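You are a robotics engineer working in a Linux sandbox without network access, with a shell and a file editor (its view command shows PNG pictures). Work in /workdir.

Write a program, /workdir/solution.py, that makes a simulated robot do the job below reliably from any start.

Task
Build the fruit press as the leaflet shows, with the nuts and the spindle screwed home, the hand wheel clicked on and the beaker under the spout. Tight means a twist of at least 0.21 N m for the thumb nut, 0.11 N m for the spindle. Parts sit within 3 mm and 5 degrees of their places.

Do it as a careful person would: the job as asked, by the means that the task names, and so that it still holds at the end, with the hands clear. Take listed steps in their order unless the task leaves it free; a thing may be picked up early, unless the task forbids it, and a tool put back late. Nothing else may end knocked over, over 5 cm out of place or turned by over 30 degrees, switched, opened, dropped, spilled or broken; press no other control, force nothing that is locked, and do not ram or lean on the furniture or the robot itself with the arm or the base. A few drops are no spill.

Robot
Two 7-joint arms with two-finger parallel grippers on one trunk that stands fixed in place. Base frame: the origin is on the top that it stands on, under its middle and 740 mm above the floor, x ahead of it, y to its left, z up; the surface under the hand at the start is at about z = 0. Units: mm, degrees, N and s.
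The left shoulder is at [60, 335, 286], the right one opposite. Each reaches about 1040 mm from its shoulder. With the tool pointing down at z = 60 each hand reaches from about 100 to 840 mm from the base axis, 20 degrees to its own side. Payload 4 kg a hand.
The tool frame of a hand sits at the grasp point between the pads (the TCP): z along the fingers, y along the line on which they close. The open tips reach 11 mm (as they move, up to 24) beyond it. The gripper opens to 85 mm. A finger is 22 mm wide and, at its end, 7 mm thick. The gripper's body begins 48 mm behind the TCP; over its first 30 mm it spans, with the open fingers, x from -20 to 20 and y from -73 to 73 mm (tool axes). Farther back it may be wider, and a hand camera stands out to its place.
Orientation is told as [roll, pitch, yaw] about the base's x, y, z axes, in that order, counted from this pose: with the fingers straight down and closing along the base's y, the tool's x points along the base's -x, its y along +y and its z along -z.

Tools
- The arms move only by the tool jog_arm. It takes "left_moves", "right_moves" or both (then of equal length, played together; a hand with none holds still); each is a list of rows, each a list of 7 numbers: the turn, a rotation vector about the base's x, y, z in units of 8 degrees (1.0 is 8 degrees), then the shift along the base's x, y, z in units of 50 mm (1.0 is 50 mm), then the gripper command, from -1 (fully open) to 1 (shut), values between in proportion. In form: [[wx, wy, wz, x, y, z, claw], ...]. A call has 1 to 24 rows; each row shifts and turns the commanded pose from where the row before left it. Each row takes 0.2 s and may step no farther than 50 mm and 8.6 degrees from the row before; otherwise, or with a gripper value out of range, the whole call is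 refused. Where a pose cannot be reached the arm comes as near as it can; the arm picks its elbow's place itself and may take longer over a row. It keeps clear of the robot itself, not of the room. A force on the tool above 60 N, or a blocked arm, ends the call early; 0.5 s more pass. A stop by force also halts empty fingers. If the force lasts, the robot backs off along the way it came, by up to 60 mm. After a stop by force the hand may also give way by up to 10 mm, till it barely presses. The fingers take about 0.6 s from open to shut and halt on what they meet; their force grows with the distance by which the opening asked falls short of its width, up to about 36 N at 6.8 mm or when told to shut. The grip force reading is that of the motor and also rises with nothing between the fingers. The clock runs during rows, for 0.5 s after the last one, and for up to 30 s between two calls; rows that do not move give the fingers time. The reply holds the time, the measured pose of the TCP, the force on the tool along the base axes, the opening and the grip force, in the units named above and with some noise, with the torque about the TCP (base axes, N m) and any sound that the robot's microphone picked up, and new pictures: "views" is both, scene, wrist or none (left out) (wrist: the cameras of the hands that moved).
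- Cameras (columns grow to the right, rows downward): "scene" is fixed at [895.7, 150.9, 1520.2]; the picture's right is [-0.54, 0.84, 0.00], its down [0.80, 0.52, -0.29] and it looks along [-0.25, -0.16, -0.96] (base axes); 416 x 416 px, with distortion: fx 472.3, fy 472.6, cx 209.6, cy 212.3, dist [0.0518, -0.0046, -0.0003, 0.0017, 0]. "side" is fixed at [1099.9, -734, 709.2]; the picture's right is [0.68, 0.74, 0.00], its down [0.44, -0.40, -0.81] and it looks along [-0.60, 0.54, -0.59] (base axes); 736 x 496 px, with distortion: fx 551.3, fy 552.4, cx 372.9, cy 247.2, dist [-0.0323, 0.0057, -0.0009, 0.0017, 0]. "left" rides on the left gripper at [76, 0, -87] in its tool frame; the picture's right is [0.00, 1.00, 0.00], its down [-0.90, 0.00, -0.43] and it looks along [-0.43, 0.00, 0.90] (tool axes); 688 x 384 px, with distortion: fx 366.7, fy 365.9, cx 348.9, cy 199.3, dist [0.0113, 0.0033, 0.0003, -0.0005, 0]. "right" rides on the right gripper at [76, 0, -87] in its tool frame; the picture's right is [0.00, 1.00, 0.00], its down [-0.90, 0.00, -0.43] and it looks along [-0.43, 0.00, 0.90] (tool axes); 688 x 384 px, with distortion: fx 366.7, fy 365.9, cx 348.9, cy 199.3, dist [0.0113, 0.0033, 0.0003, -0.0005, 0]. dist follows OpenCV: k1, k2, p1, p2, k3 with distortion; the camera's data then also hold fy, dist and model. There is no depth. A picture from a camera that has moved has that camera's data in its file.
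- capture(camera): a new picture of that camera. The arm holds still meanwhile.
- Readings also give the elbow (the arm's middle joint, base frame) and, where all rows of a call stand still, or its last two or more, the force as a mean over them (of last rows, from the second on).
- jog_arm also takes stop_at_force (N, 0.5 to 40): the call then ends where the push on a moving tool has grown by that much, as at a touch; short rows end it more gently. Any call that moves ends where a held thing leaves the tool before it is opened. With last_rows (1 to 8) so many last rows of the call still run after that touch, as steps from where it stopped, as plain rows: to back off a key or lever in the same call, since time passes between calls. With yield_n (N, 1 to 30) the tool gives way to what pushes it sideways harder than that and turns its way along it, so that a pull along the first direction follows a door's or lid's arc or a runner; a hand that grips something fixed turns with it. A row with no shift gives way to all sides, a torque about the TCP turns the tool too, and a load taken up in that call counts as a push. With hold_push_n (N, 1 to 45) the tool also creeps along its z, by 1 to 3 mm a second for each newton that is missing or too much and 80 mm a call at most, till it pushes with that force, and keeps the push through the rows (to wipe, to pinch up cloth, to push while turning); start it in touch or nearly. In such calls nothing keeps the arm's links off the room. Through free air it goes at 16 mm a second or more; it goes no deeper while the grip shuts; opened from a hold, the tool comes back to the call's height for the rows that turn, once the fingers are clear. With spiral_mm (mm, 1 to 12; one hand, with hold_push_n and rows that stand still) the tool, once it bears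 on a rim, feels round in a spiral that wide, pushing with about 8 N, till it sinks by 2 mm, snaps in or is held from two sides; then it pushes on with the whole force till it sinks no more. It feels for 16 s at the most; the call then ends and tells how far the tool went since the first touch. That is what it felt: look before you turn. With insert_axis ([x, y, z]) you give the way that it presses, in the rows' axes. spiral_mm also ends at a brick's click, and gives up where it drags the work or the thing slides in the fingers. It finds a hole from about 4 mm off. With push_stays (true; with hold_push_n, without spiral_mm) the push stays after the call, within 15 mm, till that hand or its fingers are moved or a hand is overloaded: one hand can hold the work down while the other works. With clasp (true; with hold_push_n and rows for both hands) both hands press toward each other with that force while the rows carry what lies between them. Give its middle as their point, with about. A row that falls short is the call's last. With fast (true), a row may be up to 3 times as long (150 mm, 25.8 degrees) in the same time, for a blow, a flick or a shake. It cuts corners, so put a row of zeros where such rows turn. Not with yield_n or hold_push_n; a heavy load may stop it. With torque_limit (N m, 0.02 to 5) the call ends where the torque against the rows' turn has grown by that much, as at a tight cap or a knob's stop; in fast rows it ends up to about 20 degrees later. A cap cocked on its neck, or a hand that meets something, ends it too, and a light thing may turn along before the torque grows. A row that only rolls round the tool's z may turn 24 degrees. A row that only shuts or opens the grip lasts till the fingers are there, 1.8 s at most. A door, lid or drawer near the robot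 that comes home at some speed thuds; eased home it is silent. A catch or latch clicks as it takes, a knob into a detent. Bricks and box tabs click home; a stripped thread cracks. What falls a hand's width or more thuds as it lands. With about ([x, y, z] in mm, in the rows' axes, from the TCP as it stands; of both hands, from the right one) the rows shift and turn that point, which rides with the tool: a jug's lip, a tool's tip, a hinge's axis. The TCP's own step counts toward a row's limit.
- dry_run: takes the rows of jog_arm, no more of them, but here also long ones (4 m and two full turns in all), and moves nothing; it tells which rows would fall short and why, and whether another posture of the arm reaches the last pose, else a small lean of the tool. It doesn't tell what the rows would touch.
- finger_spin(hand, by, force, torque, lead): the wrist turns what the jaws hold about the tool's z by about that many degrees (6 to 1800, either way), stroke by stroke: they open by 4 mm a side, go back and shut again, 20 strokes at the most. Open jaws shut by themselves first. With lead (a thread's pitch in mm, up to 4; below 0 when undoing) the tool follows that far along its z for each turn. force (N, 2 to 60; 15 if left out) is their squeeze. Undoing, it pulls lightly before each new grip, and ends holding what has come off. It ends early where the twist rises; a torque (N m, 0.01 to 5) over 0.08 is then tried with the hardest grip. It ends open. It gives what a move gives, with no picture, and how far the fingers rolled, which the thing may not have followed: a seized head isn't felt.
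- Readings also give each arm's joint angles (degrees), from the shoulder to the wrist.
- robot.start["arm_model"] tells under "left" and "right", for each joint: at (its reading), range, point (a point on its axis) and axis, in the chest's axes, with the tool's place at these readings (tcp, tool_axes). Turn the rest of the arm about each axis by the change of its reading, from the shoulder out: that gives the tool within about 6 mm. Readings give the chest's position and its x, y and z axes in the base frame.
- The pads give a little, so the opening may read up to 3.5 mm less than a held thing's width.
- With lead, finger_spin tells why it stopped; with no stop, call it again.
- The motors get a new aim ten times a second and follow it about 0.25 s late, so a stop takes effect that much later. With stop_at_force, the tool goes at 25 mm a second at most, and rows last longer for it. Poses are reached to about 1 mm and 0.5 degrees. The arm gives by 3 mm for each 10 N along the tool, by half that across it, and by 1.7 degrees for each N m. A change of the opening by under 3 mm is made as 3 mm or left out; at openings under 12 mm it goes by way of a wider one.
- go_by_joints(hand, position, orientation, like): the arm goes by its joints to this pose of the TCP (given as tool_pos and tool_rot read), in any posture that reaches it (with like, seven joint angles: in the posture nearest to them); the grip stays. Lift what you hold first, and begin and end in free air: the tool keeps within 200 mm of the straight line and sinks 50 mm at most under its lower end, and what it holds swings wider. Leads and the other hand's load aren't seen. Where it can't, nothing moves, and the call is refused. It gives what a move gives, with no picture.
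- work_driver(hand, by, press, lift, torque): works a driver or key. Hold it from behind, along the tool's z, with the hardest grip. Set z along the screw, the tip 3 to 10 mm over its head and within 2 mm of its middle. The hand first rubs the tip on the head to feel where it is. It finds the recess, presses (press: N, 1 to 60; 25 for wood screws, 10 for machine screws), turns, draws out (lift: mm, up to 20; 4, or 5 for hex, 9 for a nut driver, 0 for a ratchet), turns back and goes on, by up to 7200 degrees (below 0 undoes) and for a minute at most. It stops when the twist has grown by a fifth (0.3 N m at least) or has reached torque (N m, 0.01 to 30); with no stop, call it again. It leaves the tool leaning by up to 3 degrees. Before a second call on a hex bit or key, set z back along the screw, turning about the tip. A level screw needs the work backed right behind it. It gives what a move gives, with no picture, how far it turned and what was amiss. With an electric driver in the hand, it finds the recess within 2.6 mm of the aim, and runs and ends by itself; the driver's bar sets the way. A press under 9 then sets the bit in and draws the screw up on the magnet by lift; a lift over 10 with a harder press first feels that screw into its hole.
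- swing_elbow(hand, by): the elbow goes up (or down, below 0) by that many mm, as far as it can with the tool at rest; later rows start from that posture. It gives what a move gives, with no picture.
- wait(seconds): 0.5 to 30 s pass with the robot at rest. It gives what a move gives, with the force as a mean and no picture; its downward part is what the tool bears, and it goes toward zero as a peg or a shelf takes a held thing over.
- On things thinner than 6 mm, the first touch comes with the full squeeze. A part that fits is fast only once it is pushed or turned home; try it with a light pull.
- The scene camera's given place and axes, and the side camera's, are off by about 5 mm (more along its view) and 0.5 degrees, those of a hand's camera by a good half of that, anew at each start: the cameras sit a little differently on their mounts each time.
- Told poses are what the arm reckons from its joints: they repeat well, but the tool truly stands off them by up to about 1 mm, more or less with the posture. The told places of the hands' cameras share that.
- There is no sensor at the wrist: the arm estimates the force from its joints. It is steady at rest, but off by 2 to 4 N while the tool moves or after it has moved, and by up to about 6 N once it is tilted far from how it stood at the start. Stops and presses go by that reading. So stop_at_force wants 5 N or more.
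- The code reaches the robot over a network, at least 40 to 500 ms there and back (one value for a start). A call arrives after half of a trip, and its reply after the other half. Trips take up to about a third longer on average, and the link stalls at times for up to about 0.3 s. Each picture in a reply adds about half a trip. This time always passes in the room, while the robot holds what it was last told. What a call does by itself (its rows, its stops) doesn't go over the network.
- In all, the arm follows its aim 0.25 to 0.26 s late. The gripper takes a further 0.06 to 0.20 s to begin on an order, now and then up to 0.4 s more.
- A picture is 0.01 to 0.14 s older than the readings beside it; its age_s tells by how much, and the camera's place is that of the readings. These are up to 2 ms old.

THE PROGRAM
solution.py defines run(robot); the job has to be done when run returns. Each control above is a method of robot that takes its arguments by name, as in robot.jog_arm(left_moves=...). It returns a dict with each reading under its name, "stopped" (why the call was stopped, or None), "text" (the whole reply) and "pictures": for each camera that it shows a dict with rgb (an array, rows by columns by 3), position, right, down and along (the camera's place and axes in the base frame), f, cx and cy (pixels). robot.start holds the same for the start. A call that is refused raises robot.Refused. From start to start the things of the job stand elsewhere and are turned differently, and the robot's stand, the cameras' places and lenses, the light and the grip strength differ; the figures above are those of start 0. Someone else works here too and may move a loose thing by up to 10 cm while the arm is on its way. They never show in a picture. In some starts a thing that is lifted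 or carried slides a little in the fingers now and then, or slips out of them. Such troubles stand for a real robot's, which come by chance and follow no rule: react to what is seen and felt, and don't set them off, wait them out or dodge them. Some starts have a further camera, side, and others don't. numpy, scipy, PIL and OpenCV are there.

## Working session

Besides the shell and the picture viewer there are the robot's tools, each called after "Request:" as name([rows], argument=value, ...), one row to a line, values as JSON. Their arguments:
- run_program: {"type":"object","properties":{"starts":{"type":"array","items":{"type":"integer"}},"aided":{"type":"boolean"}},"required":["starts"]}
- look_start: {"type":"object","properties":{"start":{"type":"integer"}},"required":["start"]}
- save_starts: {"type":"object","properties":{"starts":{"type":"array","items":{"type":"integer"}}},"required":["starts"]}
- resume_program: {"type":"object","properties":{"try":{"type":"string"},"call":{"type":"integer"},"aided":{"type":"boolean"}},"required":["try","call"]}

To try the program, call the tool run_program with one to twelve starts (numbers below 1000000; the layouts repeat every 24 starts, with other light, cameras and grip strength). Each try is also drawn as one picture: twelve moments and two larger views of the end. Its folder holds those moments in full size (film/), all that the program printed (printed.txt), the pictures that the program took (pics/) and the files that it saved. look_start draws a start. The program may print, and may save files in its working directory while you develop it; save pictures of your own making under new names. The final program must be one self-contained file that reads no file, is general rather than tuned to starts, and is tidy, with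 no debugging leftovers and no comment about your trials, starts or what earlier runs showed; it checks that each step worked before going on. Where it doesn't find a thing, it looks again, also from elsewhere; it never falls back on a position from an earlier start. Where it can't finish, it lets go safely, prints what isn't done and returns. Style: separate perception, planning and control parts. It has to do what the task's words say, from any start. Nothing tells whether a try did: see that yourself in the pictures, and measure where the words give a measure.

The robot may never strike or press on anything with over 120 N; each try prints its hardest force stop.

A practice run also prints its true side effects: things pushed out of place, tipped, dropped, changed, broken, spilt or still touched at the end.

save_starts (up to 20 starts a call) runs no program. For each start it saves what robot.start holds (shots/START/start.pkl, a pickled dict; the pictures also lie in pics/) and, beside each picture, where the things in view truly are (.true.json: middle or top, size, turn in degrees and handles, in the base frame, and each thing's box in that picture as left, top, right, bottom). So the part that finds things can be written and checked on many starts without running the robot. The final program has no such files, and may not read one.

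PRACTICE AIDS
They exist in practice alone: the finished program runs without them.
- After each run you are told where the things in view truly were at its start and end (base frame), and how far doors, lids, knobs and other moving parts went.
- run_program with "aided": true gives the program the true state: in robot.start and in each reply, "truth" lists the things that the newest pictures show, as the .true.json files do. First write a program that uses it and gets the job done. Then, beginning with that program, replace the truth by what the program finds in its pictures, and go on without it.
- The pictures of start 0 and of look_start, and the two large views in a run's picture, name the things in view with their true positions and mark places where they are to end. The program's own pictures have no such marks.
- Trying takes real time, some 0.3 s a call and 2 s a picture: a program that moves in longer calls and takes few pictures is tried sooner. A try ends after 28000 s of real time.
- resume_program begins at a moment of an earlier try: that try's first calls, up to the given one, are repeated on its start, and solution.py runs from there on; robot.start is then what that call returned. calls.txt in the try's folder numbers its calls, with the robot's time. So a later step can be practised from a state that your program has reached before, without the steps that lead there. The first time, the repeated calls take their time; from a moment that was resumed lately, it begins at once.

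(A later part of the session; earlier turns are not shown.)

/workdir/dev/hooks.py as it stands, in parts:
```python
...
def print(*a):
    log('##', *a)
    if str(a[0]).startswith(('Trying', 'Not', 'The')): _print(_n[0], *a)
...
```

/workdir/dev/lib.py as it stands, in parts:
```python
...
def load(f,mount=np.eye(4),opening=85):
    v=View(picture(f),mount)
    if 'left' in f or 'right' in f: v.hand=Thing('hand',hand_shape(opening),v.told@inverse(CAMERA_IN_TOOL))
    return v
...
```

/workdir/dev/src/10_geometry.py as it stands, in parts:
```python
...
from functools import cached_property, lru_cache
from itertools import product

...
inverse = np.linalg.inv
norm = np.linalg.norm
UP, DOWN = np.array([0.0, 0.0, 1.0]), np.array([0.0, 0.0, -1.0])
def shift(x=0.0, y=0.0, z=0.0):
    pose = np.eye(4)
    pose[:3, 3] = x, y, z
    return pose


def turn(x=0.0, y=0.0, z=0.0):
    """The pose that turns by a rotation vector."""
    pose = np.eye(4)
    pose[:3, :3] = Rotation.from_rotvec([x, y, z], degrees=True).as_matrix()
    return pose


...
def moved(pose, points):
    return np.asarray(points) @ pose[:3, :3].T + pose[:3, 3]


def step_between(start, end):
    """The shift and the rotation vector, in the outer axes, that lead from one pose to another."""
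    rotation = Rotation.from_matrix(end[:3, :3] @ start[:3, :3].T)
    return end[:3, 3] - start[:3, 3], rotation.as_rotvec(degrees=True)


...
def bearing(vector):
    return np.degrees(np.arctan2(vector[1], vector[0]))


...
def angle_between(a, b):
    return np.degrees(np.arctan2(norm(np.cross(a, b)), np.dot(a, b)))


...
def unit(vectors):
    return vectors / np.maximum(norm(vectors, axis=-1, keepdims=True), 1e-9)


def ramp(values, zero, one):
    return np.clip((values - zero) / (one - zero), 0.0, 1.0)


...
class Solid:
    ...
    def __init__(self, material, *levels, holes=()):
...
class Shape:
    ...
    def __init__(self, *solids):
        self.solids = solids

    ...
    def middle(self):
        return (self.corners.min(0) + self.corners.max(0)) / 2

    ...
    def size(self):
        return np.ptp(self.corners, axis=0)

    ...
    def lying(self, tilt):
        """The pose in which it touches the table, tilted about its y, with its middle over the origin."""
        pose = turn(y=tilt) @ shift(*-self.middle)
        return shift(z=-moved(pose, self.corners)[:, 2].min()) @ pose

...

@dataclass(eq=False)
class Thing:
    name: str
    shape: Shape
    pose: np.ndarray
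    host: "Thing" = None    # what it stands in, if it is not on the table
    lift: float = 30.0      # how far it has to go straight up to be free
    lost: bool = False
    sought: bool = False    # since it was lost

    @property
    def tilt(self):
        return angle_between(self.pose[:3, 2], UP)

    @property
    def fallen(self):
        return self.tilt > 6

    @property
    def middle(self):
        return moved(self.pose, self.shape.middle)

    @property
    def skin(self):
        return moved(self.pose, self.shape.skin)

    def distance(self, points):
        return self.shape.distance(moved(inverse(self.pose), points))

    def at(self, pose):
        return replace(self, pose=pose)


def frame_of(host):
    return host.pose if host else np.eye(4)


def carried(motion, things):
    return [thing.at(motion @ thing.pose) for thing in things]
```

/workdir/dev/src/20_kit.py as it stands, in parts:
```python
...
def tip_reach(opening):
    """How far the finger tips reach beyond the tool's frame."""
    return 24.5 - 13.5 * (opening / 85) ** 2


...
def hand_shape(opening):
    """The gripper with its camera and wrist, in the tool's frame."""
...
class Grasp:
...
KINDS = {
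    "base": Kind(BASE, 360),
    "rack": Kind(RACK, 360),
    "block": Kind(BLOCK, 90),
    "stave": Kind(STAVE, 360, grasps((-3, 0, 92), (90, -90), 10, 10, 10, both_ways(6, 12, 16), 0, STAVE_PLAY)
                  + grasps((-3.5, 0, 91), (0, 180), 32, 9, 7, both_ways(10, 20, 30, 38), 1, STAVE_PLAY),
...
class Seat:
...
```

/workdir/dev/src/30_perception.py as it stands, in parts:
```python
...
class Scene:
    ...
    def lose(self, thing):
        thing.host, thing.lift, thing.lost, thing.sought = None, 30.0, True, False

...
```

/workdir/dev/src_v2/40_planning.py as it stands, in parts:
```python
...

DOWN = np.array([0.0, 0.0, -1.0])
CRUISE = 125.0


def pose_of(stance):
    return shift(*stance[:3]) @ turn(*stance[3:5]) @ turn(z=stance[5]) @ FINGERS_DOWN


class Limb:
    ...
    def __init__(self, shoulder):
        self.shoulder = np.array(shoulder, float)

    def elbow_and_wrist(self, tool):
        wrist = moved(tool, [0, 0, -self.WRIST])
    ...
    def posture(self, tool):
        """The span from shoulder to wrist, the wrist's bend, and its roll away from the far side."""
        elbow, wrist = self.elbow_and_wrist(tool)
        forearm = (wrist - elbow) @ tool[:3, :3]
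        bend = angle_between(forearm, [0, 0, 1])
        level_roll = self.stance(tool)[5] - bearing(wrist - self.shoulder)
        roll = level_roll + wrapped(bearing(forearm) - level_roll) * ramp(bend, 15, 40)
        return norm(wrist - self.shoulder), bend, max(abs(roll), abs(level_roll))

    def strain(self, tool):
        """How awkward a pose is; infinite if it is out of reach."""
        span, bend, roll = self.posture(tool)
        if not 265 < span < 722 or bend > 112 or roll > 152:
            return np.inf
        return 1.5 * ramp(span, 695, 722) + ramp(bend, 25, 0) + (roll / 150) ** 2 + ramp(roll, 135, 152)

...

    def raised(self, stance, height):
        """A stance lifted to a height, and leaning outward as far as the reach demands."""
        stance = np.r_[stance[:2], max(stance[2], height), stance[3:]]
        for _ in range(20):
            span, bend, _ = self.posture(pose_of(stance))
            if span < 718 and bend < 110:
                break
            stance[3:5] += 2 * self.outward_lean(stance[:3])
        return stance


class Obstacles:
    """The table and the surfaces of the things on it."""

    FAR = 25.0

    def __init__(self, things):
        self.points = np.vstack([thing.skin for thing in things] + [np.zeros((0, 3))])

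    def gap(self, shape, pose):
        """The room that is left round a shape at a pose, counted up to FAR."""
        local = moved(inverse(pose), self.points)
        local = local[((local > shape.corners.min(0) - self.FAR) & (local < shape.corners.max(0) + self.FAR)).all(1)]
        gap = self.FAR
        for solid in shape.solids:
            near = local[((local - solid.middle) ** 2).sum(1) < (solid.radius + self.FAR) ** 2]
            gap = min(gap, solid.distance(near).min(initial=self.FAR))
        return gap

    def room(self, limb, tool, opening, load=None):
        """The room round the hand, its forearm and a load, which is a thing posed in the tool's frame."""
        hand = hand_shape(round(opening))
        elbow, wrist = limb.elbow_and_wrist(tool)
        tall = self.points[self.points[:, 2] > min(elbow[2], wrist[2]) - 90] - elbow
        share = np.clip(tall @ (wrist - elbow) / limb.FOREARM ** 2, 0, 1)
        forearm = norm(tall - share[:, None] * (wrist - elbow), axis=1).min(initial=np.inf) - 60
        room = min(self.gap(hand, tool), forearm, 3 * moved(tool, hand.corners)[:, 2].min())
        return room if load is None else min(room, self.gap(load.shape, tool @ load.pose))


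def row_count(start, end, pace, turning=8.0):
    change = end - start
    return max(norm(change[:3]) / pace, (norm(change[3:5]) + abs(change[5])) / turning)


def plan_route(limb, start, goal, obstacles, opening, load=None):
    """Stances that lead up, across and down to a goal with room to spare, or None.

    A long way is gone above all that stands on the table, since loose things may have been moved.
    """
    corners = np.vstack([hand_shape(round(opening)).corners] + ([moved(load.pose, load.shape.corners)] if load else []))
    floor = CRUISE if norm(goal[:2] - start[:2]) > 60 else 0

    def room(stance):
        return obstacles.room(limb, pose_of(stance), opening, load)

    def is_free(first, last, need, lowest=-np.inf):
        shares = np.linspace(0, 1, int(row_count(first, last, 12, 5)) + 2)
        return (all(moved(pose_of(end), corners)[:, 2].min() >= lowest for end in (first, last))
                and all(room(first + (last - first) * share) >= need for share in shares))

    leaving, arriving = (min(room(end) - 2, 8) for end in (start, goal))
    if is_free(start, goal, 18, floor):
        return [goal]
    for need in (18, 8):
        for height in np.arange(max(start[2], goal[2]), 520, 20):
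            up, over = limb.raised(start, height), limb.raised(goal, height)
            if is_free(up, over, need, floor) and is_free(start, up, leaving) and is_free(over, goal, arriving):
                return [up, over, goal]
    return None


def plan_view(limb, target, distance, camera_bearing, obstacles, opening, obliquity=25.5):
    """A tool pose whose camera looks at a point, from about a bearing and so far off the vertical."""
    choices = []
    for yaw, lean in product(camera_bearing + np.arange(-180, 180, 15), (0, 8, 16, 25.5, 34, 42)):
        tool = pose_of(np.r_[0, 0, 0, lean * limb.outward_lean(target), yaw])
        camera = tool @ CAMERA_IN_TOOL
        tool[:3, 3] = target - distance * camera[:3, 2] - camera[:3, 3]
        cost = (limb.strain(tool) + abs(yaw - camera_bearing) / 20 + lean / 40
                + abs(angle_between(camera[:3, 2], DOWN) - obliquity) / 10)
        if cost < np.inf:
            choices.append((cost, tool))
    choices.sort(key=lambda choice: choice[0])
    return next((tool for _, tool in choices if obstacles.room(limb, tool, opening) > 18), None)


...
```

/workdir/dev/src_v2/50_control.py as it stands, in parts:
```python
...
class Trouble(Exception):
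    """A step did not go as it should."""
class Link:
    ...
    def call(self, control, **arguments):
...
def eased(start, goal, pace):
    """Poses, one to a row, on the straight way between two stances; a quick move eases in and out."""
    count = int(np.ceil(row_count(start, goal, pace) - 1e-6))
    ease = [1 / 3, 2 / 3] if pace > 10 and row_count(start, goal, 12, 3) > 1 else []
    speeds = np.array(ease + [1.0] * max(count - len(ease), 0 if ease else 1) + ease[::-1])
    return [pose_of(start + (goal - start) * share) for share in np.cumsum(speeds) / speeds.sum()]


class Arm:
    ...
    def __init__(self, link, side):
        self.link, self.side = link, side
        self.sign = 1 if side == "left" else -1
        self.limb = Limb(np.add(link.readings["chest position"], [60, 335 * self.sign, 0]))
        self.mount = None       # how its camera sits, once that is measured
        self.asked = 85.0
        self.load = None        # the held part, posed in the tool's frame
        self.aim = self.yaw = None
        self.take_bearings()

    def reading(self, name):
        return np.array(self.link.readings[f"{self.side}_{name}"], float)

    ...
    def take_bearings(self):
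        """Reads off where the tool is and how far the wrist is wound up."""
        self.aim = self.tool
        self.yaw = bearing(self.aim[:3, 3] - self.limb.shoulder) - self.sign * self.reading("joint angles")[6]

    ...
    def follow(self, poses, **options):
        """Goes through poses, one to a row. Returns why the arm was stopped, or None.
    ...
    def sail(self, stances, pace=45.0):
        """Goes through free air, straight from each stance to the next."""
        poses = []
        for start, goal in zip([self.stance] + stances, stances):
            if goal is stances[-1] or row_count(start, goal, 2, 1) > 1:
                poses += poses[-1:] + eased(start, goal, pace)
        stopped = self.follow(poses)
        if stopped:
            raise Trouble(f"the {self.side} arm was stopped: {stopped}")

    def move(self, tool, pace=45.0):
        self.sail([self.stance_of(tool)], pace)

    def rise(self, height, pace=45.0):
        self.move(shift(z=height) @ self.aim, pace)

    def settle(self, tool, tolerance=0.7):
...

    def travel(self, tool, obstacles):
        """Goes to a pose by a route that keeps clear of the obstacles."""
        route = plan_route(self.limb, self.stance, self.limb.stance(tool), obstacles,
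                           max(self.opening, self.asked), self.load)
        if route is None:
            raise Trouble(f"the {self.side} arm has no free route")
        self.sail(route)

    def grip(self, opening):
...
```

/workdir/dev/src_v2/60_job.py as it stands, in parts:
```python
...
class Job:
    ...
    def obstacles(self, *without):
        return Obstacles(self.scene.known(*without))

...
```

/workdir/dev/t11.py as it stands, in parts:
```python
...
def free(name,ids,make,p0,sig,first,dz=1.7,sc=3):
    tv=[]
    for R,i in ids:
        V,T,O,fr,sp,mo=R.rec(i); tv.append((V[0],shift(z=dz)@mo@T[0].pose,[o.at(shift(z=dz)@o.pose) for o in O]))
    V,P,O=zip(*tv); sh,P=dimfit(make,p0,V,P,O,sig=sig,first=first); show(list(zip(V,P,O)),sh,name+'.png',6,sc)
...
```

```bash
cd /workdir/dev; python3 - <<'EOF'
s=open('src/10_geometry.py').read()
s=s.replace('''    lift: float = 30.0      # how far it has to go straight up to be free
''','''    lift: float = 30.0      # how far it has to go straight up to be free
    built: "Seat" = None    # the leaflet's place for it, once it sits there
''')
open('src/10_geometry.py','w').write(s)
s=open('src/30_perception.py').read()
s=s.replace("thing.host, thing.lift, thing.lost, thing.sought = None, 30.0, True, False","thing.host, thing.lift, thing.built, thing.lost, thing.sought = None, 30.0, None, True, False")
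open('src/30_perception.py','w').write(s)

s=open('src/40_planning.py').read()
s=s.replace('''DOWN = np.array([0.0, 0.0, -1.0])
CRUISE = 125.0
''','''CRUISE = 125.0      # above all loose things
SHOVE = 100.0       # how far someone may have moved one
''')
s=s.replace('''        self.shoulder = np.array(shoulder, float)
''','''        self.shoulder = np.array(shoulder, float)
        self.shunned = []       # poses at which something has gone wrong
''')
s=s.replace('''        """The span from shoulder to wrist, the wrist's bend, and its roll away from the far side."""''','''        """The span from shoulder to wrist, the wrist's bend and roll, and how far ahead the elbow is."""''')
s=s.replace('''        return norm(wrist - self.shoulder), bend, max(abs(roll), abs(level_roll))''','''        ahead = (elbow - self.shoulder)[:2] @ unit((wrist - self.shoulder)[:2])
        return norm(wrist - self.shoulder), bend, max(abs(roll), abs(level_roll)), ahead''')
s=s.replace("        span, bend, roll = self.posture(tool)\n","        span, bend, roll, ahead = self.posture(tool)\n")
s=s.replace('''        return 1.5 * ramp(span, 695, 722) + ramp(bend, 25, 0) + (roll / 150) ** 2 + ramp(roll, 135, 152)''','''        shunned = sum(norm((tool - pose)[:3] * [60, 60, 60, 1]) < 20 for pose in self.shunned)
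        return (1.5 * ramp(span, 695, 722) + ramp(bend, 25, 0) + (roll / 150) ** 2 + ramp(roll, 135, 152)
                + 4 * ramp(ahead, 100, 0) + 3 * shunned)''')
s=s.replace("span, bend, _ = self.posture(pose_of(stance))","span, bend, *_ = self.posture(pose_of(stance))")
s=s.replace("    def raised(self, stance, height):","    def raised(self, stance, height=0.0):")
s=s.replace('''    def __init__(self, things):
        self.points = np.vstack([thing.skin for thing in things] + [np.zeros((0, 3))])
''','''    def __init__(self, things):
        self.points = np.vstack([thing.skin for thing in things] + [np.zeros((0, 3))])
        self.loose = [thing for thing in things if not thing.built and thing.name not in ("base", "leaflet")]

    def floor(self, start, goal, width):
        """The height that clears all loose things that might have been moved into a lane."""
        lane = np.linspace(start[:2], goal[:2], 20)
        return 20 + max([25] + [moved(thing.pose, thing.shape.corners)[:, 2].max() for thing in self.loose
                                if norm(lane - thing.middle[:2], axis=1).min() < SHOVE + width + thing.shape.size[:2].max() / 2])
''')
s=s.replace('''        room = min(self.gap(hand, tool), forearm, 3 * moved(tool, hand.corners)[:, 2].min())
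        return room if load is None else min(room, self.gap(load.shape, tool @ load.pose))
''','''        room = min(self.gap(hand, tool), forearm, 3 * height_of(tool, opening))
        if load is None:
            return room
        return min(room, self.gap(load.shape, tool @ load.pose), moved(tool @ load.pose, load.shape.corners)[:, 2].min())

    def room_along(self, limb, tool, opening, way):
        return min(self.room(limb, shift(*way * share) @ tool, opening) for share in (0, 0.15, 0.3, 0.6, 1))
''')
s=s.replace('''class Obstacles:''','''def height_of(tool, opening):
    """How far the hand is above the table, less a margin that grows away from its tips."""
    corners = hand_shape(round(opening)).corners
    return (moved(tool, corners)[:, 2] + 0.06 * np.minimum(corners[:, 2], 0)).min()


class Obstacles:''')
a=s.index('def plan_route('); b=s.index('def plan_view(')
s=s[:a]+'''def plan_route(limb, start, goal, obstacles, opening, load=None):
    """Stances that lead up, across and down to a goal with room to spare, or None.

    A load is kept low for as much of the way as it can be.
    """
    corners = np.vstack([hand_shape(round(opening)).corners] + ([moved(load.pose, load.shape.corners)] if load else []))
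    floor = obstacles.floor(start, goal, max(load.shape.radius, 50)) if load else CRUISE
    floor *= norm(goal[:2] - start[:2]) > 60

    def room(stance):
        return obstacles.room(limb, pose_of(stance), opening, load)

    def lowest(stance):
        return moved(pose_of(stance), corners)[:, 2].min()

    def is_free(first, last, need, above=-np.inf):
        shares = np.linspace(0, 1, int(row_count(first, last, 12, 5)) + 2)
        return (min(lowest(first), lowest(last)) >= above
                and all(room(first + (last - first) * share) >= need for share in shares))

    def low_road(up, over):
        for share in (0.85, 0.7, 0.55, 0.4, 0.25):
            top = up + (over - up) * share
            height = max(start[2], *(end[2] + floor - lowest(end) for end in (start, top)))
            first, foot = (np.r_[end[:2], height, end[3:]] for end in (start, top))
            if top[2] > height + 40 and is_free(first, foot, 18) and is_free(foot, top, 18):
                return [first, foot, top]
        return [up]

    leaving, arriving = min(room(start) - 2, 8), np.clip(room(goal) - 2, 0, 8)
    if not load and is_free(start, goal, 18, floor):
        return [goal]
    for need in (18, 8):
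        for height in np.arange(max(start[2], goal[2]), 520, 20):
            up, over = limb.raised(start, height), limb.raised(goal, height)
            if is_free(up, over, need, floor) and is_free(start, up, leaving) and is_free(over, goal, arriving):
                return (low_road(up, over) if load and floor else [up]) + [over, goal]
    return None


'''+s[b:]
a=s.index('@dataclass\nclass Transfer')
s=s[:a]+'''@dataclass
class Transfer:
    cost: float
    part: Thing
    grasp: Grasp
    host: Thing
    seat: Seat              # turned to suit the grasp
    pick: np.ndarray = None     # the part's pose where it is taken, turned likewise

    def target(self, height=0.0, aside=0.0):
        """The part's pose at its seat, or above and beside it."""
        return shift(z=height) @ frame_of(self.host) @ shift(aside) @ self.seat.pose


def way_out(part, obstacles):
    """The shift by which a part is best lifted free."""
    if part.host:
        return part.lift * UP
    slants = [part.pose[:3, 2], -part.pose[:3, 2]] + [unit(UP + turn(z=angle)[:3, 0]) for angle in range(0, 360, 45)]
    ways = [part.lift * UP] + [1.4 * part.lift * way for way in slants if way[2] > 0.35]
    return max(ways, key=lambda way: min(-1.5, *(obstacles.gap(part.shape, shift(*way * share) @ part.pose)
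                                                 for share in (0.2, 0.45, 0.7, 1))))


def best_turn(limb, poses, grasp, obstacles, way):
    """Of some poses of a part, the best for a hand that holds it there and along a way: its cost and the pose."""
    strains = [max(limb.strain(pose @ grasp.tool), limb.strain(shift(*way) @ pose @ grasp.tool)) for pose in poses]
    best = np.inf, None
    for index in np.argsort(strains):
        if strains[index] >= best[0]:
            break
        tool, back = poses[index] @ grasp.tool, poses[index][:3, :3] @ grasp.back
        room = min(obstacles.room_along(limb, tool, grasp.width + grasp.spare, each)
                   for each in [way] + [70 * back] * bool(back[2] < 0.99))
        cost = strains[index] + 3 * ramp(room, 7, 1)
        if room > 1 and cost < best[0]:
            best = cost, poses[index]
    return best


def plan_placing(limb, part, grasp, host, seat, obstacles, rest=np.eye(4)):
    """How an arm puts a part, held in some way, into a seat or lays it there; None if it cannot."""
    frame = frame_of(host)
    poses = [frame @ seat.pose @ turn(z=angle) @ rest
             for angle in np.arange(0, 360, seat.period or KINDS[part.name].period or 15)]
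    poses = [pose for pose in poses if host or obstacles.gap(part.shape, pose) > 15]
    way_in = frame[:3, :3] @ [seat.aside, 0, 4 if seat.aside else seat.hover]
    cost, place = best_turn(limb, poses, grasp, obstacles, way_in)
    return None if place is None else Transfer(cost, part, grasp, host, replace(seat, pose=inverse(frame) @ place))


def plan_transfer(limb, part, host, seat, obstacles):
    """The best way for an arm to take a part to a seat, or None."""
    kind = KINDS[part.name]
    poses = [part.pose @ turn(z=angle) for angle in np.arange(0, 360, kind.period or 15)]
    lift, best = way_out(part, obstacles), None
    for grasp in sorted(kind.grasps, key=lambda grasp: grasp.cost):
        if best and grasp.cost >= best.cost:
            break
        cost, pick = best_turn(limb, poses, grasp, obstacles, lift)
        plan = None if pick is None else plan_placing(limb, part, grasp, host, seat, obstacles)
        if plan and (not best or plan.cost + cost + grasp.cost < best.cost):
            best = replace(plan, cost=plan.cost + cost + grasp.cost, pick=pick)
    return best


def awkwardness(tool):
    return (angle_between(tool[:3, 2], DOWN) / 45) ** 2


def pinches(part):
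    """The grasps of a part that lies anyhow: by any handle, at any lean, and as deep as the table allows."""
    up = part.pose[2, :3]
    for handle in KINDS[part.name].handles:
        length = norm(np.subtract(handle.end, handle.start))
        spine, tip = np.linspace(handle.start, handle.end, int(length) + 1), tip_reach(handle.width)
        lines = ([turn(z=bearing(up) + angle)[:3, 1] for angle in range(0, 360, 30)] if handle.across is None
                 else [np.multiply(handle.across, side) for side in (-1, 1)])
        count = min(int(length / 16) + 1, 5)
        for line, lean, index in product(lines, range(-60, 61, 10), range(count)):
            if abs(line @ up) > 0.6:
                continue
            down = unit((line @ up) * line - up)
            frame = shift(*spine[int((index + 0.5) / count * length)])
            frame[:3, :3] = np.c_[np.cross(line, down), line, down]
            deepest = frame @ turn(y=lean) @ shift(z=8 - tip)
            least = (2 - height_of(part.pose @ deepest, handle.width + 10)) / -(down @ up)
            for rise in {max(least, each) for each in (0, 4, 8)}:
                tool = shift(*-rise * down) @ deepest
                x, _, z = moved(inverse(tool), spine).T
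                held = spine[(np.abs(x) < 10.5) & (z < tip - 0.5) & (z > tip - 30)]
                if len(held) >= 6:
                    point = held.mean(0)
                    cost = 8 / len(held) + norm(point - part.shape.middle) / 45 + 3 * abs(line @ up) + 4 / handle.width
                    yield Grasp(tool, point, handle.width, 10, cost + awkwardness(part.pose @ tool),
                                (2, 0.4, 2, 1, 3, 1), -tool[:3, 2])


def rests(part, grasp):
    """The poses in which a held part can be set on the table, each with the one that it comes to rest in."""
    kind = KINDS[part.name]
    spins = [0] if kind.period >= 180 else np.array([90, 270]) - bearing(grasp.tool[:3, 1])
    for tilts in [(tilt, tilt) for tilt in kind.tilts] + list(kind.topples):
        for spin in spins if tilts[0] else [0]:
            yield [kind.shape.lying(tilt) @ turn(z=spin) for tilt in tilts]


def free_spots(ground, obstacles, limb, part):
    """A few seats on open parts of the table, within an arm's easy reach and near a part."""
    axes = [np.arange(low, high, 20) for low, high in zip(np.min(ground, axis=0), np.max(ground, axis=0))]
    grid = np.stack(np.meshgrid(*axes), -1).reshape(-1, 2)
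    inside, room = depth_within(ground, grid), cKDTree(obstacles.points[:, :2]).query(grid)[0]
    merit = (np.minimum(room, 90) + 0.3 * np.minimum(inside, 100) - 0.05 * norm(grid - part.middle[:2], axis=1)
             - 0.1 * np.abs(norm(grid - limb.shoulder[:2], axis=1) - 480))
    spots = []
    for index in np.argsort(-merit):
        if inside[index] > 15 and room[index] > 35 and all(norm(grid[index] - spot) > 80 for spot in spots):
            spots.append(grid[index])
    return [Seat(part.name, shift(*spot), 5, 35, 15) for spot in spots[:5]]


def depth_within(points, probes):
    """How far some probes lie inside the convex outline of some points in a plane."""
    sides = ConvexHull(points).equations
    return -(probes @ sides[:, :2].T + sides[:, 2]).max(1)


def plan_shunts(limb, part, places, obstacles, held=None):
    """Ways to set a part down at some places, the more upright first: each transfer, and the part after it.

    The part is taken by a pinch, unless it is held by some grasp already.
    """
    options = []
    for grasp in [held] if held else pinches(part):
        strain = 0 if held else limb.strain(part.pose @ grasp.tool)
        holder = [(np.eye(4), np.eye(4), [place for place in places if place[0]])]
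        for rest, settled, seats in holder + [(*poses, [place for place in places if not place[0]])
                                              for poses in rests(part, grasp)]:
            tool, after = rest @ grasp.tool, part.at(settled)
            if seats and strain < np.inf and awkwardness(tool) < 2.1 and (seats[0][0] or height_of(tool, grasp.width + grasp.spare) > 1.5):
                rank = 0 if not after.fallen else 1 if after.tilt < part.tilt - 30 else 2
                options.append((rank, grasp.cost + strain + awkwardness(tool), grasp, rest, settled, seats))
    lift, itself = way_out(part, obstacles), Obstacles([part])

    @lru_cache(maxsize=None)
    def pick_cost(grasp):
        if held:
            return 0.0
        tool, opening = part.pose @ grasp.tool, grasp.width + grasp.spare
        clear = (itself.gap(hand_shape(round(grasp.width + 3)), tool) > 0
                 and min(itself.gap(hand_shape(round(opening)), tool @ shift(z=-back)) for back in (0, 10, 25)) > 1.5)
        return best_turn(limb, [part.pose], grasp, obstacles, lift)[0] if clear else np.inf

    for rank in range(3):
        ranked = sorted((option[1:] for option in options if option[0] == rank), key=lambda option: option[0])
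        ranked = islice((option for option in ranked if pick_cost(option[1]) < np.inf), 30)
        for cost, grasp, rest, settled, seats in islice(sorted(ranked, key=lambda option: option[0] + pick_cost(option[1])), 12):
            plans = [plan_placing(limb, part, grasp, host, seat, obstacles, rest) for host, seat in seats]
            for plan in sorted(filter(None, plans), key=lambda plan: plan.cost)[:2]:
                after = replace(part, pose=plan.target() @ inverse(rest) @ settled, host=plan.host, lift=plan.seat.hover)
                yield replace(plan, cost=plan.cost + cost, pick=part.pose), after
'''
open('src/40_planning.py','w').write(s)
s=open('src/10_geometry.py').read()
s=s.replace("from itertools import product","from itertools import islice, product")
open('src/10_geometry.py','w').write(s)

s=open('src/50_control.py').read()
s=s.replace('''        self.aim = self.yaw = None
        self.take_bearings()
''','''        self.aim = self.yaw = None
        self.take_bearings()
        self.easy_posture = self.reading("joint angles")
        self.parking = pose_of(np.r_[self.limb.shoulder[:2] + [400, 120 * self.sign], 380, 0, 0, 0])
''')
s=s.replace('''            raise Trouble(f"the {self.side} arm was stopped: {stopped}")

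    def move(''','''            raise Trouble(f"the {self.side} arm was stopped: {stopped}")
        offset, rotation = step_between(self.tool, poses[-1])
        if norm(offset) > 10 or norm(rotation) > 5:
            self.limb.shunned.append(poses[-1])
            self.aim = self.tool
            raise Trouble(f"the {self.side} arm does not get to where it is sent")

    def move(''')
s=s.replace('''        """Goes to a pose by a route that keeps clear of the obstacles."""
        route''','''        """Goes to a pose by a route that keeps clear of the obstacles."""
        if not self.load:
            self.unwind()
        route''')
s=s.replace("        self.sail(route)\n","        self.sail(route, 25 if self.load else 45)\n")
s=s.replace('''    def travel(self''','''    def unwind(self):
        """Goes back to an easy posture if the joints have wound up toward their stops."""
        joints = np.abs(self.reading("joint angles"))
        if joints[[0, 2, 4]].max() > 130 or joints[6] > 170:
            self.follow(eased(self.stance, self.limb.raised(self.stance, 400), 45))
            orientation = Rotation.from_matrix((self.parking @ turn(y=180))[:3, :3]).as_euler("xyz", degrees=True)
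            self.link.call("go_by_joints", hand=self.side, position=self.parking[:3, 3].tolist(),
                           orientation=orientation.tolist(), like=self.easy_posture.tolist())
            self.take_bearings()

    def travel(self''')
open('src/50_control.py','w').write(s)
EOF
grep -h -o "joint angles: \[[^]]*\]" /workdir/shots/0/*.txt 2>/dev/null | head -2; python3 - <<'EOF'
import pickle
for s in range(0,24,3):
    d=pickle.load(open(f'/workdir/shots/{s}/start.pkl','rb')); print(s,d['left_joint angles'],d['left_tool_rot'],d['right_joint angles'])
EOF
./lg.sh 013_start25 0 14 150
```

```text
0 [1.5, 23.5, -39.3, 87.7, 15.1, 74.4, 137.5] [0.0, 0.1, -0.1] [-31.3, 31.4, -68.0, 86.3, 29.2, 82.0, 142.2]
3 [-3.8, 5.6, 25.5, 90.4, -2.3, 84.7, -150.6] [0.0, 0.1, -0.1] [11.3, 27.8, 50.2, 77.4, -21.1, 84.3, -142.5]
6 [-1.8, 3.0, 25.3, 89.8, -1.3, 87.4, -152.9] [0.0, -0.1, 0.0] [-33.8, 29.3, -50.6, 91.2, 23.6, 70.7, 158.8]
9 [11.4, 14.2, 41.4, 84.9, -9.4, 84.4, -150.0] [0.0, 0.0, 0.0] [52.4, 24.7, 3.8, 65.8, -1.7, 89.5, 131.1]
12 [34.8, 10.4, 68.5, 87.5, -9.7, 88.6, -146.5] [0.0, -0.1, 0.0] [18.4, 5.1, 40.0, 91.9, -3.3, 84.2, -158.1]
15 [-8.2, 7.1, 25.2, 95.9, -3.1, 77.7, -146.1] [0.0, 0.0, 0.0] [15.3, 31.0, 52.8, 85.2, -25.0, 76.2, -140.4]
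18 [-17.5, 4.7, 20.3, 87.2, -1.6, 88.3, -142.2] [0.0, 0.0, 0.0] [102.7, -35.8, 73.8, 90.9, 34.6, 98.6, 153.4]
21 [2.7, 3.9, 26.5, 98.7, -1.7, 77.9, -155.8] [0.0, 0.0, -0.1] [-34.1, 29.6, -51.3, 91.2, 24.1, 70.9, 158.4]
wall 07:44:56 cameras [scene,right,left,side]
1 t2 l jog5 p[516.4,531.7,399.6] r[0.1,0.0,0.0] F[0.7,-0.4,-0.9] w85.2 j7=-144 
2 t7 l jog24 p[392.2,457.4,399.7] r[-0.2,0.1,-177.7] F[0.8,0.1,-0.1] w85.2 j7=20 
3 t8 l jog1 p[390.6,456.3,399.9] r[-0.2,0.1,-179.9] F[0.2,0.7,0.0] w85.2 j7=22 
4 t10 r jog5 p[498.1,-335.3,400.0] r[0.0,-0.1,0.0] F[-0.5,-1.5,-2.6] w85.2 j7=167 
5 t16 r jog24 p[392.0,-453.1,399.3] r[-0.1,0.2,-177.7] F[0.9,2.5,0.8] w85.2 j7=22 
6 t17 r jog1 p[390.3,-454.7,399.5] r[0.0,0.3,179.9] F[1.1,2.0,0.1] w85.2 j7=20 
7 capture {camera: scene}
 fit#0 v7 basex1 sup 0.77 ext 285 d[0.3 0.5 -0.1] [0. 0. -1.1] -> [520.4 233.7 -0.1] 3.3 mid[550.2 235.5 123.4]
 fit#1 v7 basex1 sup 0.73 ext 278 d[2. 2.8 -0.1] [0. 0. 1.] -> [520.4 233.7 -0.1] -176.9 mid[490.6 232.1 123.4]
 fit#2 v7 basex1 sup 0.53 ext 281 d[-3.9 3.8 0. ] [0. 0. 0.1] -> [520.7 233.5 0. ] 93.4 mid[518.9 263.4 123.5]
## find base 0.75 [520. 234.]
 fit#3 v7 basex1 sup 0.77 ext 286 d[0. -0. -0.1] [0. 0. -0.] -> [520.4 233.7 -0.1] 3.3 mid[550.2 235.5 123.4]
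 fit#4 v7 basex1 sup 0.73 ext 278 d[0. -0. -0.2] [0. 0. -0.2] -> [520.4 233.7 -0.2] -176.8 mid[490.5 232. 123.3]
==== install step 0 stave at call 7
==== survey step 0 at call 7
8 t33 r jog11 p[581.2,-127.9,442.8] r[-11.6,22.8,-179.0] F[0.7,-1.4,-1.4] w85.2 j7=-22 
9 t34 r jog1 LOOK p[581.1,-128.3,443.1] r[-11.6,22.9,-179.1] F[0.7,-1.4,-1.6] w85.2 j7=-22 
10 t37 r jog11 p[390.2,-455.2,400.2] r[-0.1,0.1,-179.8] F[-1.1,0.7,-0.8] w85.2 j7=20 
11 t39 l jog6 p[535.5,457.8,447.4] r[-8.0,24.3,-178.7] F[-0.2,0.0,-0.2] w85.2 j7=11 
12 t40 l jog1 LOOK p[535.0,458.1,447.3] r[-8.0,24.4,-178.7] F[-0.2,-0.1,0.0] w85.2 j7=11 
 fit#5 v9 rackx9 sup 0.66 ext 466 d[1.9 0.8 -0.5] [0. 0. 0.7] -> [699.3 -21.4 -0.5] 9.2 mid[699.3 -21.4 9. ]
 fit#6 v9 rackx9 sup 0.44 ext 536 d[0.6 14.7 -0.1] [0. 0. 0.6] -> [690.9 29.6 -0.1] 9.2 mid[690.9 29.6 9.4]
 fit#7 v9 rackx9 sup 0.21 ext 509 d[4.6 -5.3 0.7] [0. 0. 0.7] -> [705.4 -59.6 0.7] 9.2 mid[705.4 -59.6 10.2]
## find rack 0.64 [699. -21.]
 fit#8 v9 rackx9 sup 0.66 ext 466 d[0. 0. -0.5] [0. 0. -0.] -> [699.3 -21.4 -0.5] 9.2 mid[699.3 -21.4 9. ]
 fit#9 v12 rackx9 sup 0.77 ext 48 d[4.9 -2. 0.3] [0. 0. 1.1] -> [704.4 -22.6 0.3] 10.4 mid[704.4 -22.6 9.8]
 fit#10 v9 rackx9 sup 0.32 ext 663 d[1.7 -1.1 2.1] [0. 0. 0.8] -> [697.4 -20.5 2.1] -169.9 mid[697.4 -20.5 11.6]
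 fit#11 v12 rackx9 sup 0.72 ext 45 d[-2.4 2.7 0.3] [0. 0. -0.3] -> [702.1 -23.6 0.3] -171.1 mid[702.1 -23.6 9.8]
 fit#12 v9 beamx1 sup 0.53 ext 86 d[2. 1.1 0. ] [0. 0. -1.] -> [709.5 553.6 0. ] -1.0 mid[709.5 553.6 10. ]
 fit#13 v9 beamx1 sup 0.34 ext 129 d[-0.6 0.4 -0.3] [0. 0. -0.5] -> [708.1 462.1 -0.3] 179.1 mid[708.1 462.1 9.7]
 fit#14 v9 beamx1 sup 0.39 ext 107 d[-1.2 0. -0.3] [0. 0. -0.6] -> [708.7 502.4 -0.3] 179.0 mid[708.7 502.4 9.7]
 fit#15 v12 beamx1 sup 0.63 ext 161 d[0.1 1.5 1.4] [0. 0. 0.2] -> [709.9 576. 1.4] 179.8 mid[709.9 576. 11.4]
 fit#16 v12 beamx1 sup 0.43 ext 168 d[-2.6 -0.8 0.1] [0. 0. 0.2] -> [710.1 548.2 0.1] 179.8 mid[710.1 548.2 10.1]
 fit#17 v12 beamx1 sup 0.41 ext 167 d[0.4 -2.1 -0. ] [0. 0. -0.3] -> [710.4 607.9 -0. ] -0.3 mid[710.4 607.9 10. ]
## find beam 0.77 [710. 576.]
 fit#18 v9 black hoopx1 sup 0.69 ext 164 d[-3.3 2.1 2.4] [0. 0. -1.4] -> [418.1 460.1 2.4] 174.2 mid[418.1 460.1 10. ]
 fit#19 v9 black hoopx1 sup 0.47 ext 128 d[3.7 -3.1 -2. ] [0. 0. -1.9] -> [503.8 30.6 -2. ] 177.6 mid[503.8 30.6 5.6]
 fit#20 v9 black hoopx1 sup 0.58 ext 162 d[17.8 3.8 5.1] [0. 0. -3.3] -> [419. 457. 5.1] 54.0 mid[419. 457. 12.7]
 fit#21 v12 black hoopx1 sup 0.51 ext 148 d[-2.2 -0.6 -0.9] [0. 0. -0.8] -> [419.8 460.4 -0.9] 174.8 mid[419.8 460.4 6.7]
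## find black hoop 0.62 [418. 460.]
 fit#22 v9 brass hoopx1 sup 0.83 ext 131 d[-0.2 -0.3 -1.2] [0. 0. 2.] -> [507.7 30.2 -1.2] 177.6 mid[507.7 30.2 6.8]
## find brass hoop 0.85 [508. 30.]
 fit#23 v9 plungerx1 sup 0.77 ext 93 d[0.6 -0.2 -1.2] [0. 0. 0.] -> [505.6 -102.7 -1.2] 0.0 mid[505.6 -102.7 49.8]
## find plunger 0.81 [506. -103.]
 fit#24 v9 blockx2 sup 0.18 ext 87 d[-3.9 -2.7 -0.9] [0. 0. 9.6] -> [741.1 290.4 -0.9] 78.4 mid[741.1 290.4 22.7]
 fit#25 v9 blockx2 sup 0.19 ext 87 d[-2.7 1.4 -0.6] [0. 0. 23.1] -> [722.1 291.4 -0.6] 71.2 mid[722.1 291.4 23.1]
 fit#26 v9 blockx2 sup 0.18 ext 93 d[-2.5 -0.5 -0.7] [0. 0. 2.3] -> [641. 367.9 -0.7] 43.6 mid[641. 367.9 23. ]
 fit#27 v12 blockx2 sup 0.70 ext 123 d[-0.1 0.6 1.8] [0. 0. 2.6] -> [539.4 602.7 1.8] 71.4 mid[539.4 602.7 25.5]
 fit#28 v12 blockx2 sup 0.69 ext 123 d[11.8 -8.9 2.1] [0. 0. 23.1] -> [539.5 602.9 2.1] 71.3 mid[539.5 602.9 25.7]
## find block 0.68 [539. 603.]
 fit#29 v9 beakerx1 sup 0.70 ext 55 d[0.2 1.8 -0.2] [0. 0. 0.] -> [737.7 314.3 -0.2] 0.0 mid[737.7 314.3 23.4]
 fit#30 v12 beakerx1 sup 0.57 ext 62 d[-0.1 0.6 -1.4] [0. 0. 0.] -> [739.9 315.6 -1.4] 0.0 mid[739.9 315.6 22.2]
## find beaker 0.72 [738. 314.]
 fit#31 v9 wheelx1 sup 0.77 ext 33 d[5.4 5.7 2.5] [0. 0. -5.2] -> [634.6 575.1 2.5] 22.4 mid[634.6 575.1 17. ]
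 fit#32 v9 wheelx1 sup 0.28 ext 42 d[-4.4 3.9 1.1] [0. 0. 4.7] -> [623.1 556.4 1.1] 4.7 mid[623.1 556.4 15.6]
 fit#33 v9 wheelx1 sup 0.30 ext 52 d[-2.7 5.3 1.6] [0. 0. 7.6] -> [584.8 470.3 1.6] 7.6 mid[584.8 470.3 16.1]
 fit#34 v12 wheelx1 sup 0.69 ext 62 d[2.8 1. 0.7] [0. 0. -4.] -> [634.5 579.7 0.7] 23.5 mid[634.5 579.7 15.2]
## find wheel 0.68 [634. 580.]
 fit#35 v9 nutx1 sup 0.87 ext 29 d[1.1 -0.5 -0.2] [0. 0. 0.] -> [643.6 422. -0.2] 0.0 mid[643.6 422. 11.8]
 fit#36 v9 nutx1 sup 0.89 ext 29 d[0.7 -1.4 -0.5] [0. 0. 0.] -> [598.2 481.1 -0.5] 0.0 mid[598.2 481.1 11.5]
 fit#37 v12 nutx1 sup 0.74 ext 35 d[0.1 -0.3 0.1] [0. 0. 0.] -> [645.1 422.2 0.1] 0.0 mid[645.1 422.2 12.1]
 fit#38 v12 nutx1 sup 0.76 ext 32 d[1.3 0.4 -0. ] [0. 0. 0.] -> [598.8 480.4 -0. ] 0.0 mid[598.8 480.4 12. ]
## find nut 0.86 [599. 480.]
 fit#39 v9 nutx1 sup 0.87 ext 29 d[1.1 -0.5 -0.2] [0. 0. 0.] -> [643.6 422. -0.2] 0.0 mid[643.6 422. 11.8]
 fit#40 v12 nutx1 sup 0.74 ext 35 d[0.1 -0.3 0.1] [0. 0. 0.] -> [645.1 422.2 0.1] 0.0 mid[645.1 422.2 12.1]
## find nut 0.86 [645. 422.]
13 t71 l jog1 p[535.1,458.1,447.2] r[-8.0,24.4,-178.7] F[-0.1,0.0,-0.3] w85.2 j7=11 
14 t74 l jog7 p[489.0,240.4,474.8] r[0.0,25.7,167.7] F[1.2,1.7,0.6] w85.2 j7=1 
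```

```bash
cd /workdir/dev; ls -la . src src_v2; wc -l src/*
```

```text
.:
total 212
drwxr-xr-x 5 agent agent 4096 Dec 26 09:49 .
drwxr-xr-x 8 agent agent 4096 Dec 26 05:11 ..
-rw-r--r-- 1 agent agent 3295 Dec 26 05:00 base.py
-rw-r--r-- 1 agent agent  773 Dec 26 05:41 build.py
-rw-r--r-- 1 agent agent 1148 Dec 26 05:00 ex1.py
-rw-r--r-- 1 agent agent 1921 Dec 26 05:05 ex2.py
-rw-r--r-- 1 agent agent 1368 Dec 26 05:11 ex3.py
-rw-r--r-- 1 agent agent 1790 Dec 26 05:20 ex4.py
-rw-r--r-- 1 agent agent 1583 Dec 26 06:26 ex5.py
-rw-r--r-- 1 agent agent 1722 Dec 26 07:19 ex6.py
-rw-r--r-- 1 agent agent 2641 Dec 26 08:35 ex7.py
-rw-r--r-- 1 agent agent 3286 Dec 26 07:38 fake.py
-rw-r--r-- 1 agent agent 5835 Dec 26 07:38 hooks.py
-rw-r--r-- 1 agent agent  743 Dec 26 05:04 kin0.py
-rwxr-xr-x 1 agent agent  275 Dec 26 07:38 lg.sh
-rw-r--r-- 1 agent agent 9855 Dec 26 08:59 lib.py
-rwxr-xr-x 1 agent agent  318 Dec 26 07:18 lx.sh
-rw-r--r-- 1 agent agent 3939 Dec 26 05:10 meas.py
-rw-r--r-- 1 agent agent  571 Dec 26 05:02 mont.py
drwxr-xr-x 2 agent agent 4096 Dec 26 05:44 src
drwxr-xr-x 2 agent agent 4096 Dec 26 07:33 src_v1
drwxr-xr-x 2 agent agent 4096 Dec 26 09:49 src_v2
-rw-r--r-- 1 agent agent  254 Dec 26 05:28 t1.py
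-rw-r--r-- 1 agent agent  576 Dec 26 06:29 t10.py
-rw-r--r-- 1 agent agent 4623 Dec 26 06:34 t11.py
-rw-r--r-- 1 agent agent  877 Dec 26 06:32 t12.py
-rw-r--r-- 1 agent agent 2374 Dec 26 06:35 t13.py
-rw-r--r-- 1 agent agent  484 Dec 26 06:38 t14.py
-rw-r--r-- 1 agent agent  482 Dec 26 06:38 t15.py
-rw-r--r-- 1 agent agent 1241 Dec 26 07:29 t16.py
-rw-r--r-- 1 agent agent  748 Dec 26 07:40 t17.py
-rw-r--r-- 1 agent agent  314 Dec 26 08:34 t18.py
-rw-r--r-- 1 agent agent  228 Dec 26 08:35 t19.py
-rw-r--r-- 1 agent agent 1328 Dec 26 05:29 t2.py
-rw-r--r-- 1 agent agent  564 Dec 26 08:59 t20.py
-rw-r--r-- 1 agent agent  442 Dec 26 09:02 t21.py
-rw-r--r-- 1 agent agent  776 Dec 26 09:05 t22.py
-rw-r--r-- 1 agent agent 2310 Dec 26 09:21 t23.py
-rw-r--r-- 1 agent agent  629 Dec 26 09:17 t24.py
-rw-r--r-- 1 agent agent  606 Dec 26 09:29 t25.py
-rw-r--r-- 1 agent agent  397 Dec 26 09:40 t26.py
-rw-r--r-- 1 agent agent  586 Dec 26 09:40 t27.py
-rw-r--r-- 1 agent agent  471 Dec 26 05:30 t3.py
-rw-r--r-- 1 agent agent 1875 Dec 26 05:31 t4.py
-rw-r--r-- 1 agent agent 1281 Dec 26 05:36 t5.py
-rw-r--r-- 1 agent agent  558 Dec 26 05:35 t6.py
-rw-r--r-- 1 agent agent  251 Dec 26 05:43 t7.py
-rw-r--r-- 1 agent agent  663 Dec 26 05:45 t8.py
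-rw-r--r-- 1 agent agent  624 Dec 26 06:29 t9.py

src:
total 120
drwxr-xr-x 2 agent agent  4096 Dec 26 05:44 .
drwxr-xr-x 5 agent agent  4096 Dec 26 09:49 ..
-rw-r--r-- 1 agent agent 10009 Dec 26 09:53 10_geometry.py
-rw-r--r-- 1 agent agent 11320 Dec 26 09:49 20_kit.py
-rw-r--r-- 1 agent agent 36741 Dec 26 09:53 30_perception.py
-rw-r--r-- 1 agent agent 17741 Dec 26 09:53 40_planning.py
-rw-r--r-- 1 agent agent  8476 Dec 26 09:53 50_control.py
-rw-r--r-- 1 agent agent 16681 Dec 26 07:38 60_job.py

src_v2:
total 108
drwxr-xr-x 2 agent agent  4096 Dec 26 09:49 .
drwxr-xr-x 5 agent agent  4096 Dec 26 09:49 ..
-rw-r--r-- 1 agent agent  8943 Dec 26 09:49 10_geometry.py
-rw-r--r-- 1 agent agent  9501 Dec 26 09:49 20_kit.py
-rw-r--r-- 1 agent agent 33440 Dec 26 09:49 30_perception.py
-rw-r--r-- 1 agent agent  9288 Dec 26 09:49 40_planning.py
-rw-r--r-- 1 agent agent  7310 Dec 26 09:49 50_control.py
-rw-r--r-- 1 agent agent 16681 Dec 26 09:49 60_job.py
   281 src/10_geometry.py
   224 src/20_kit.py
   688 src/30_perception.py
   339 src/40_planning.py
   184 src/50_control.py
   339 src/60_job.py
  2055 total
```

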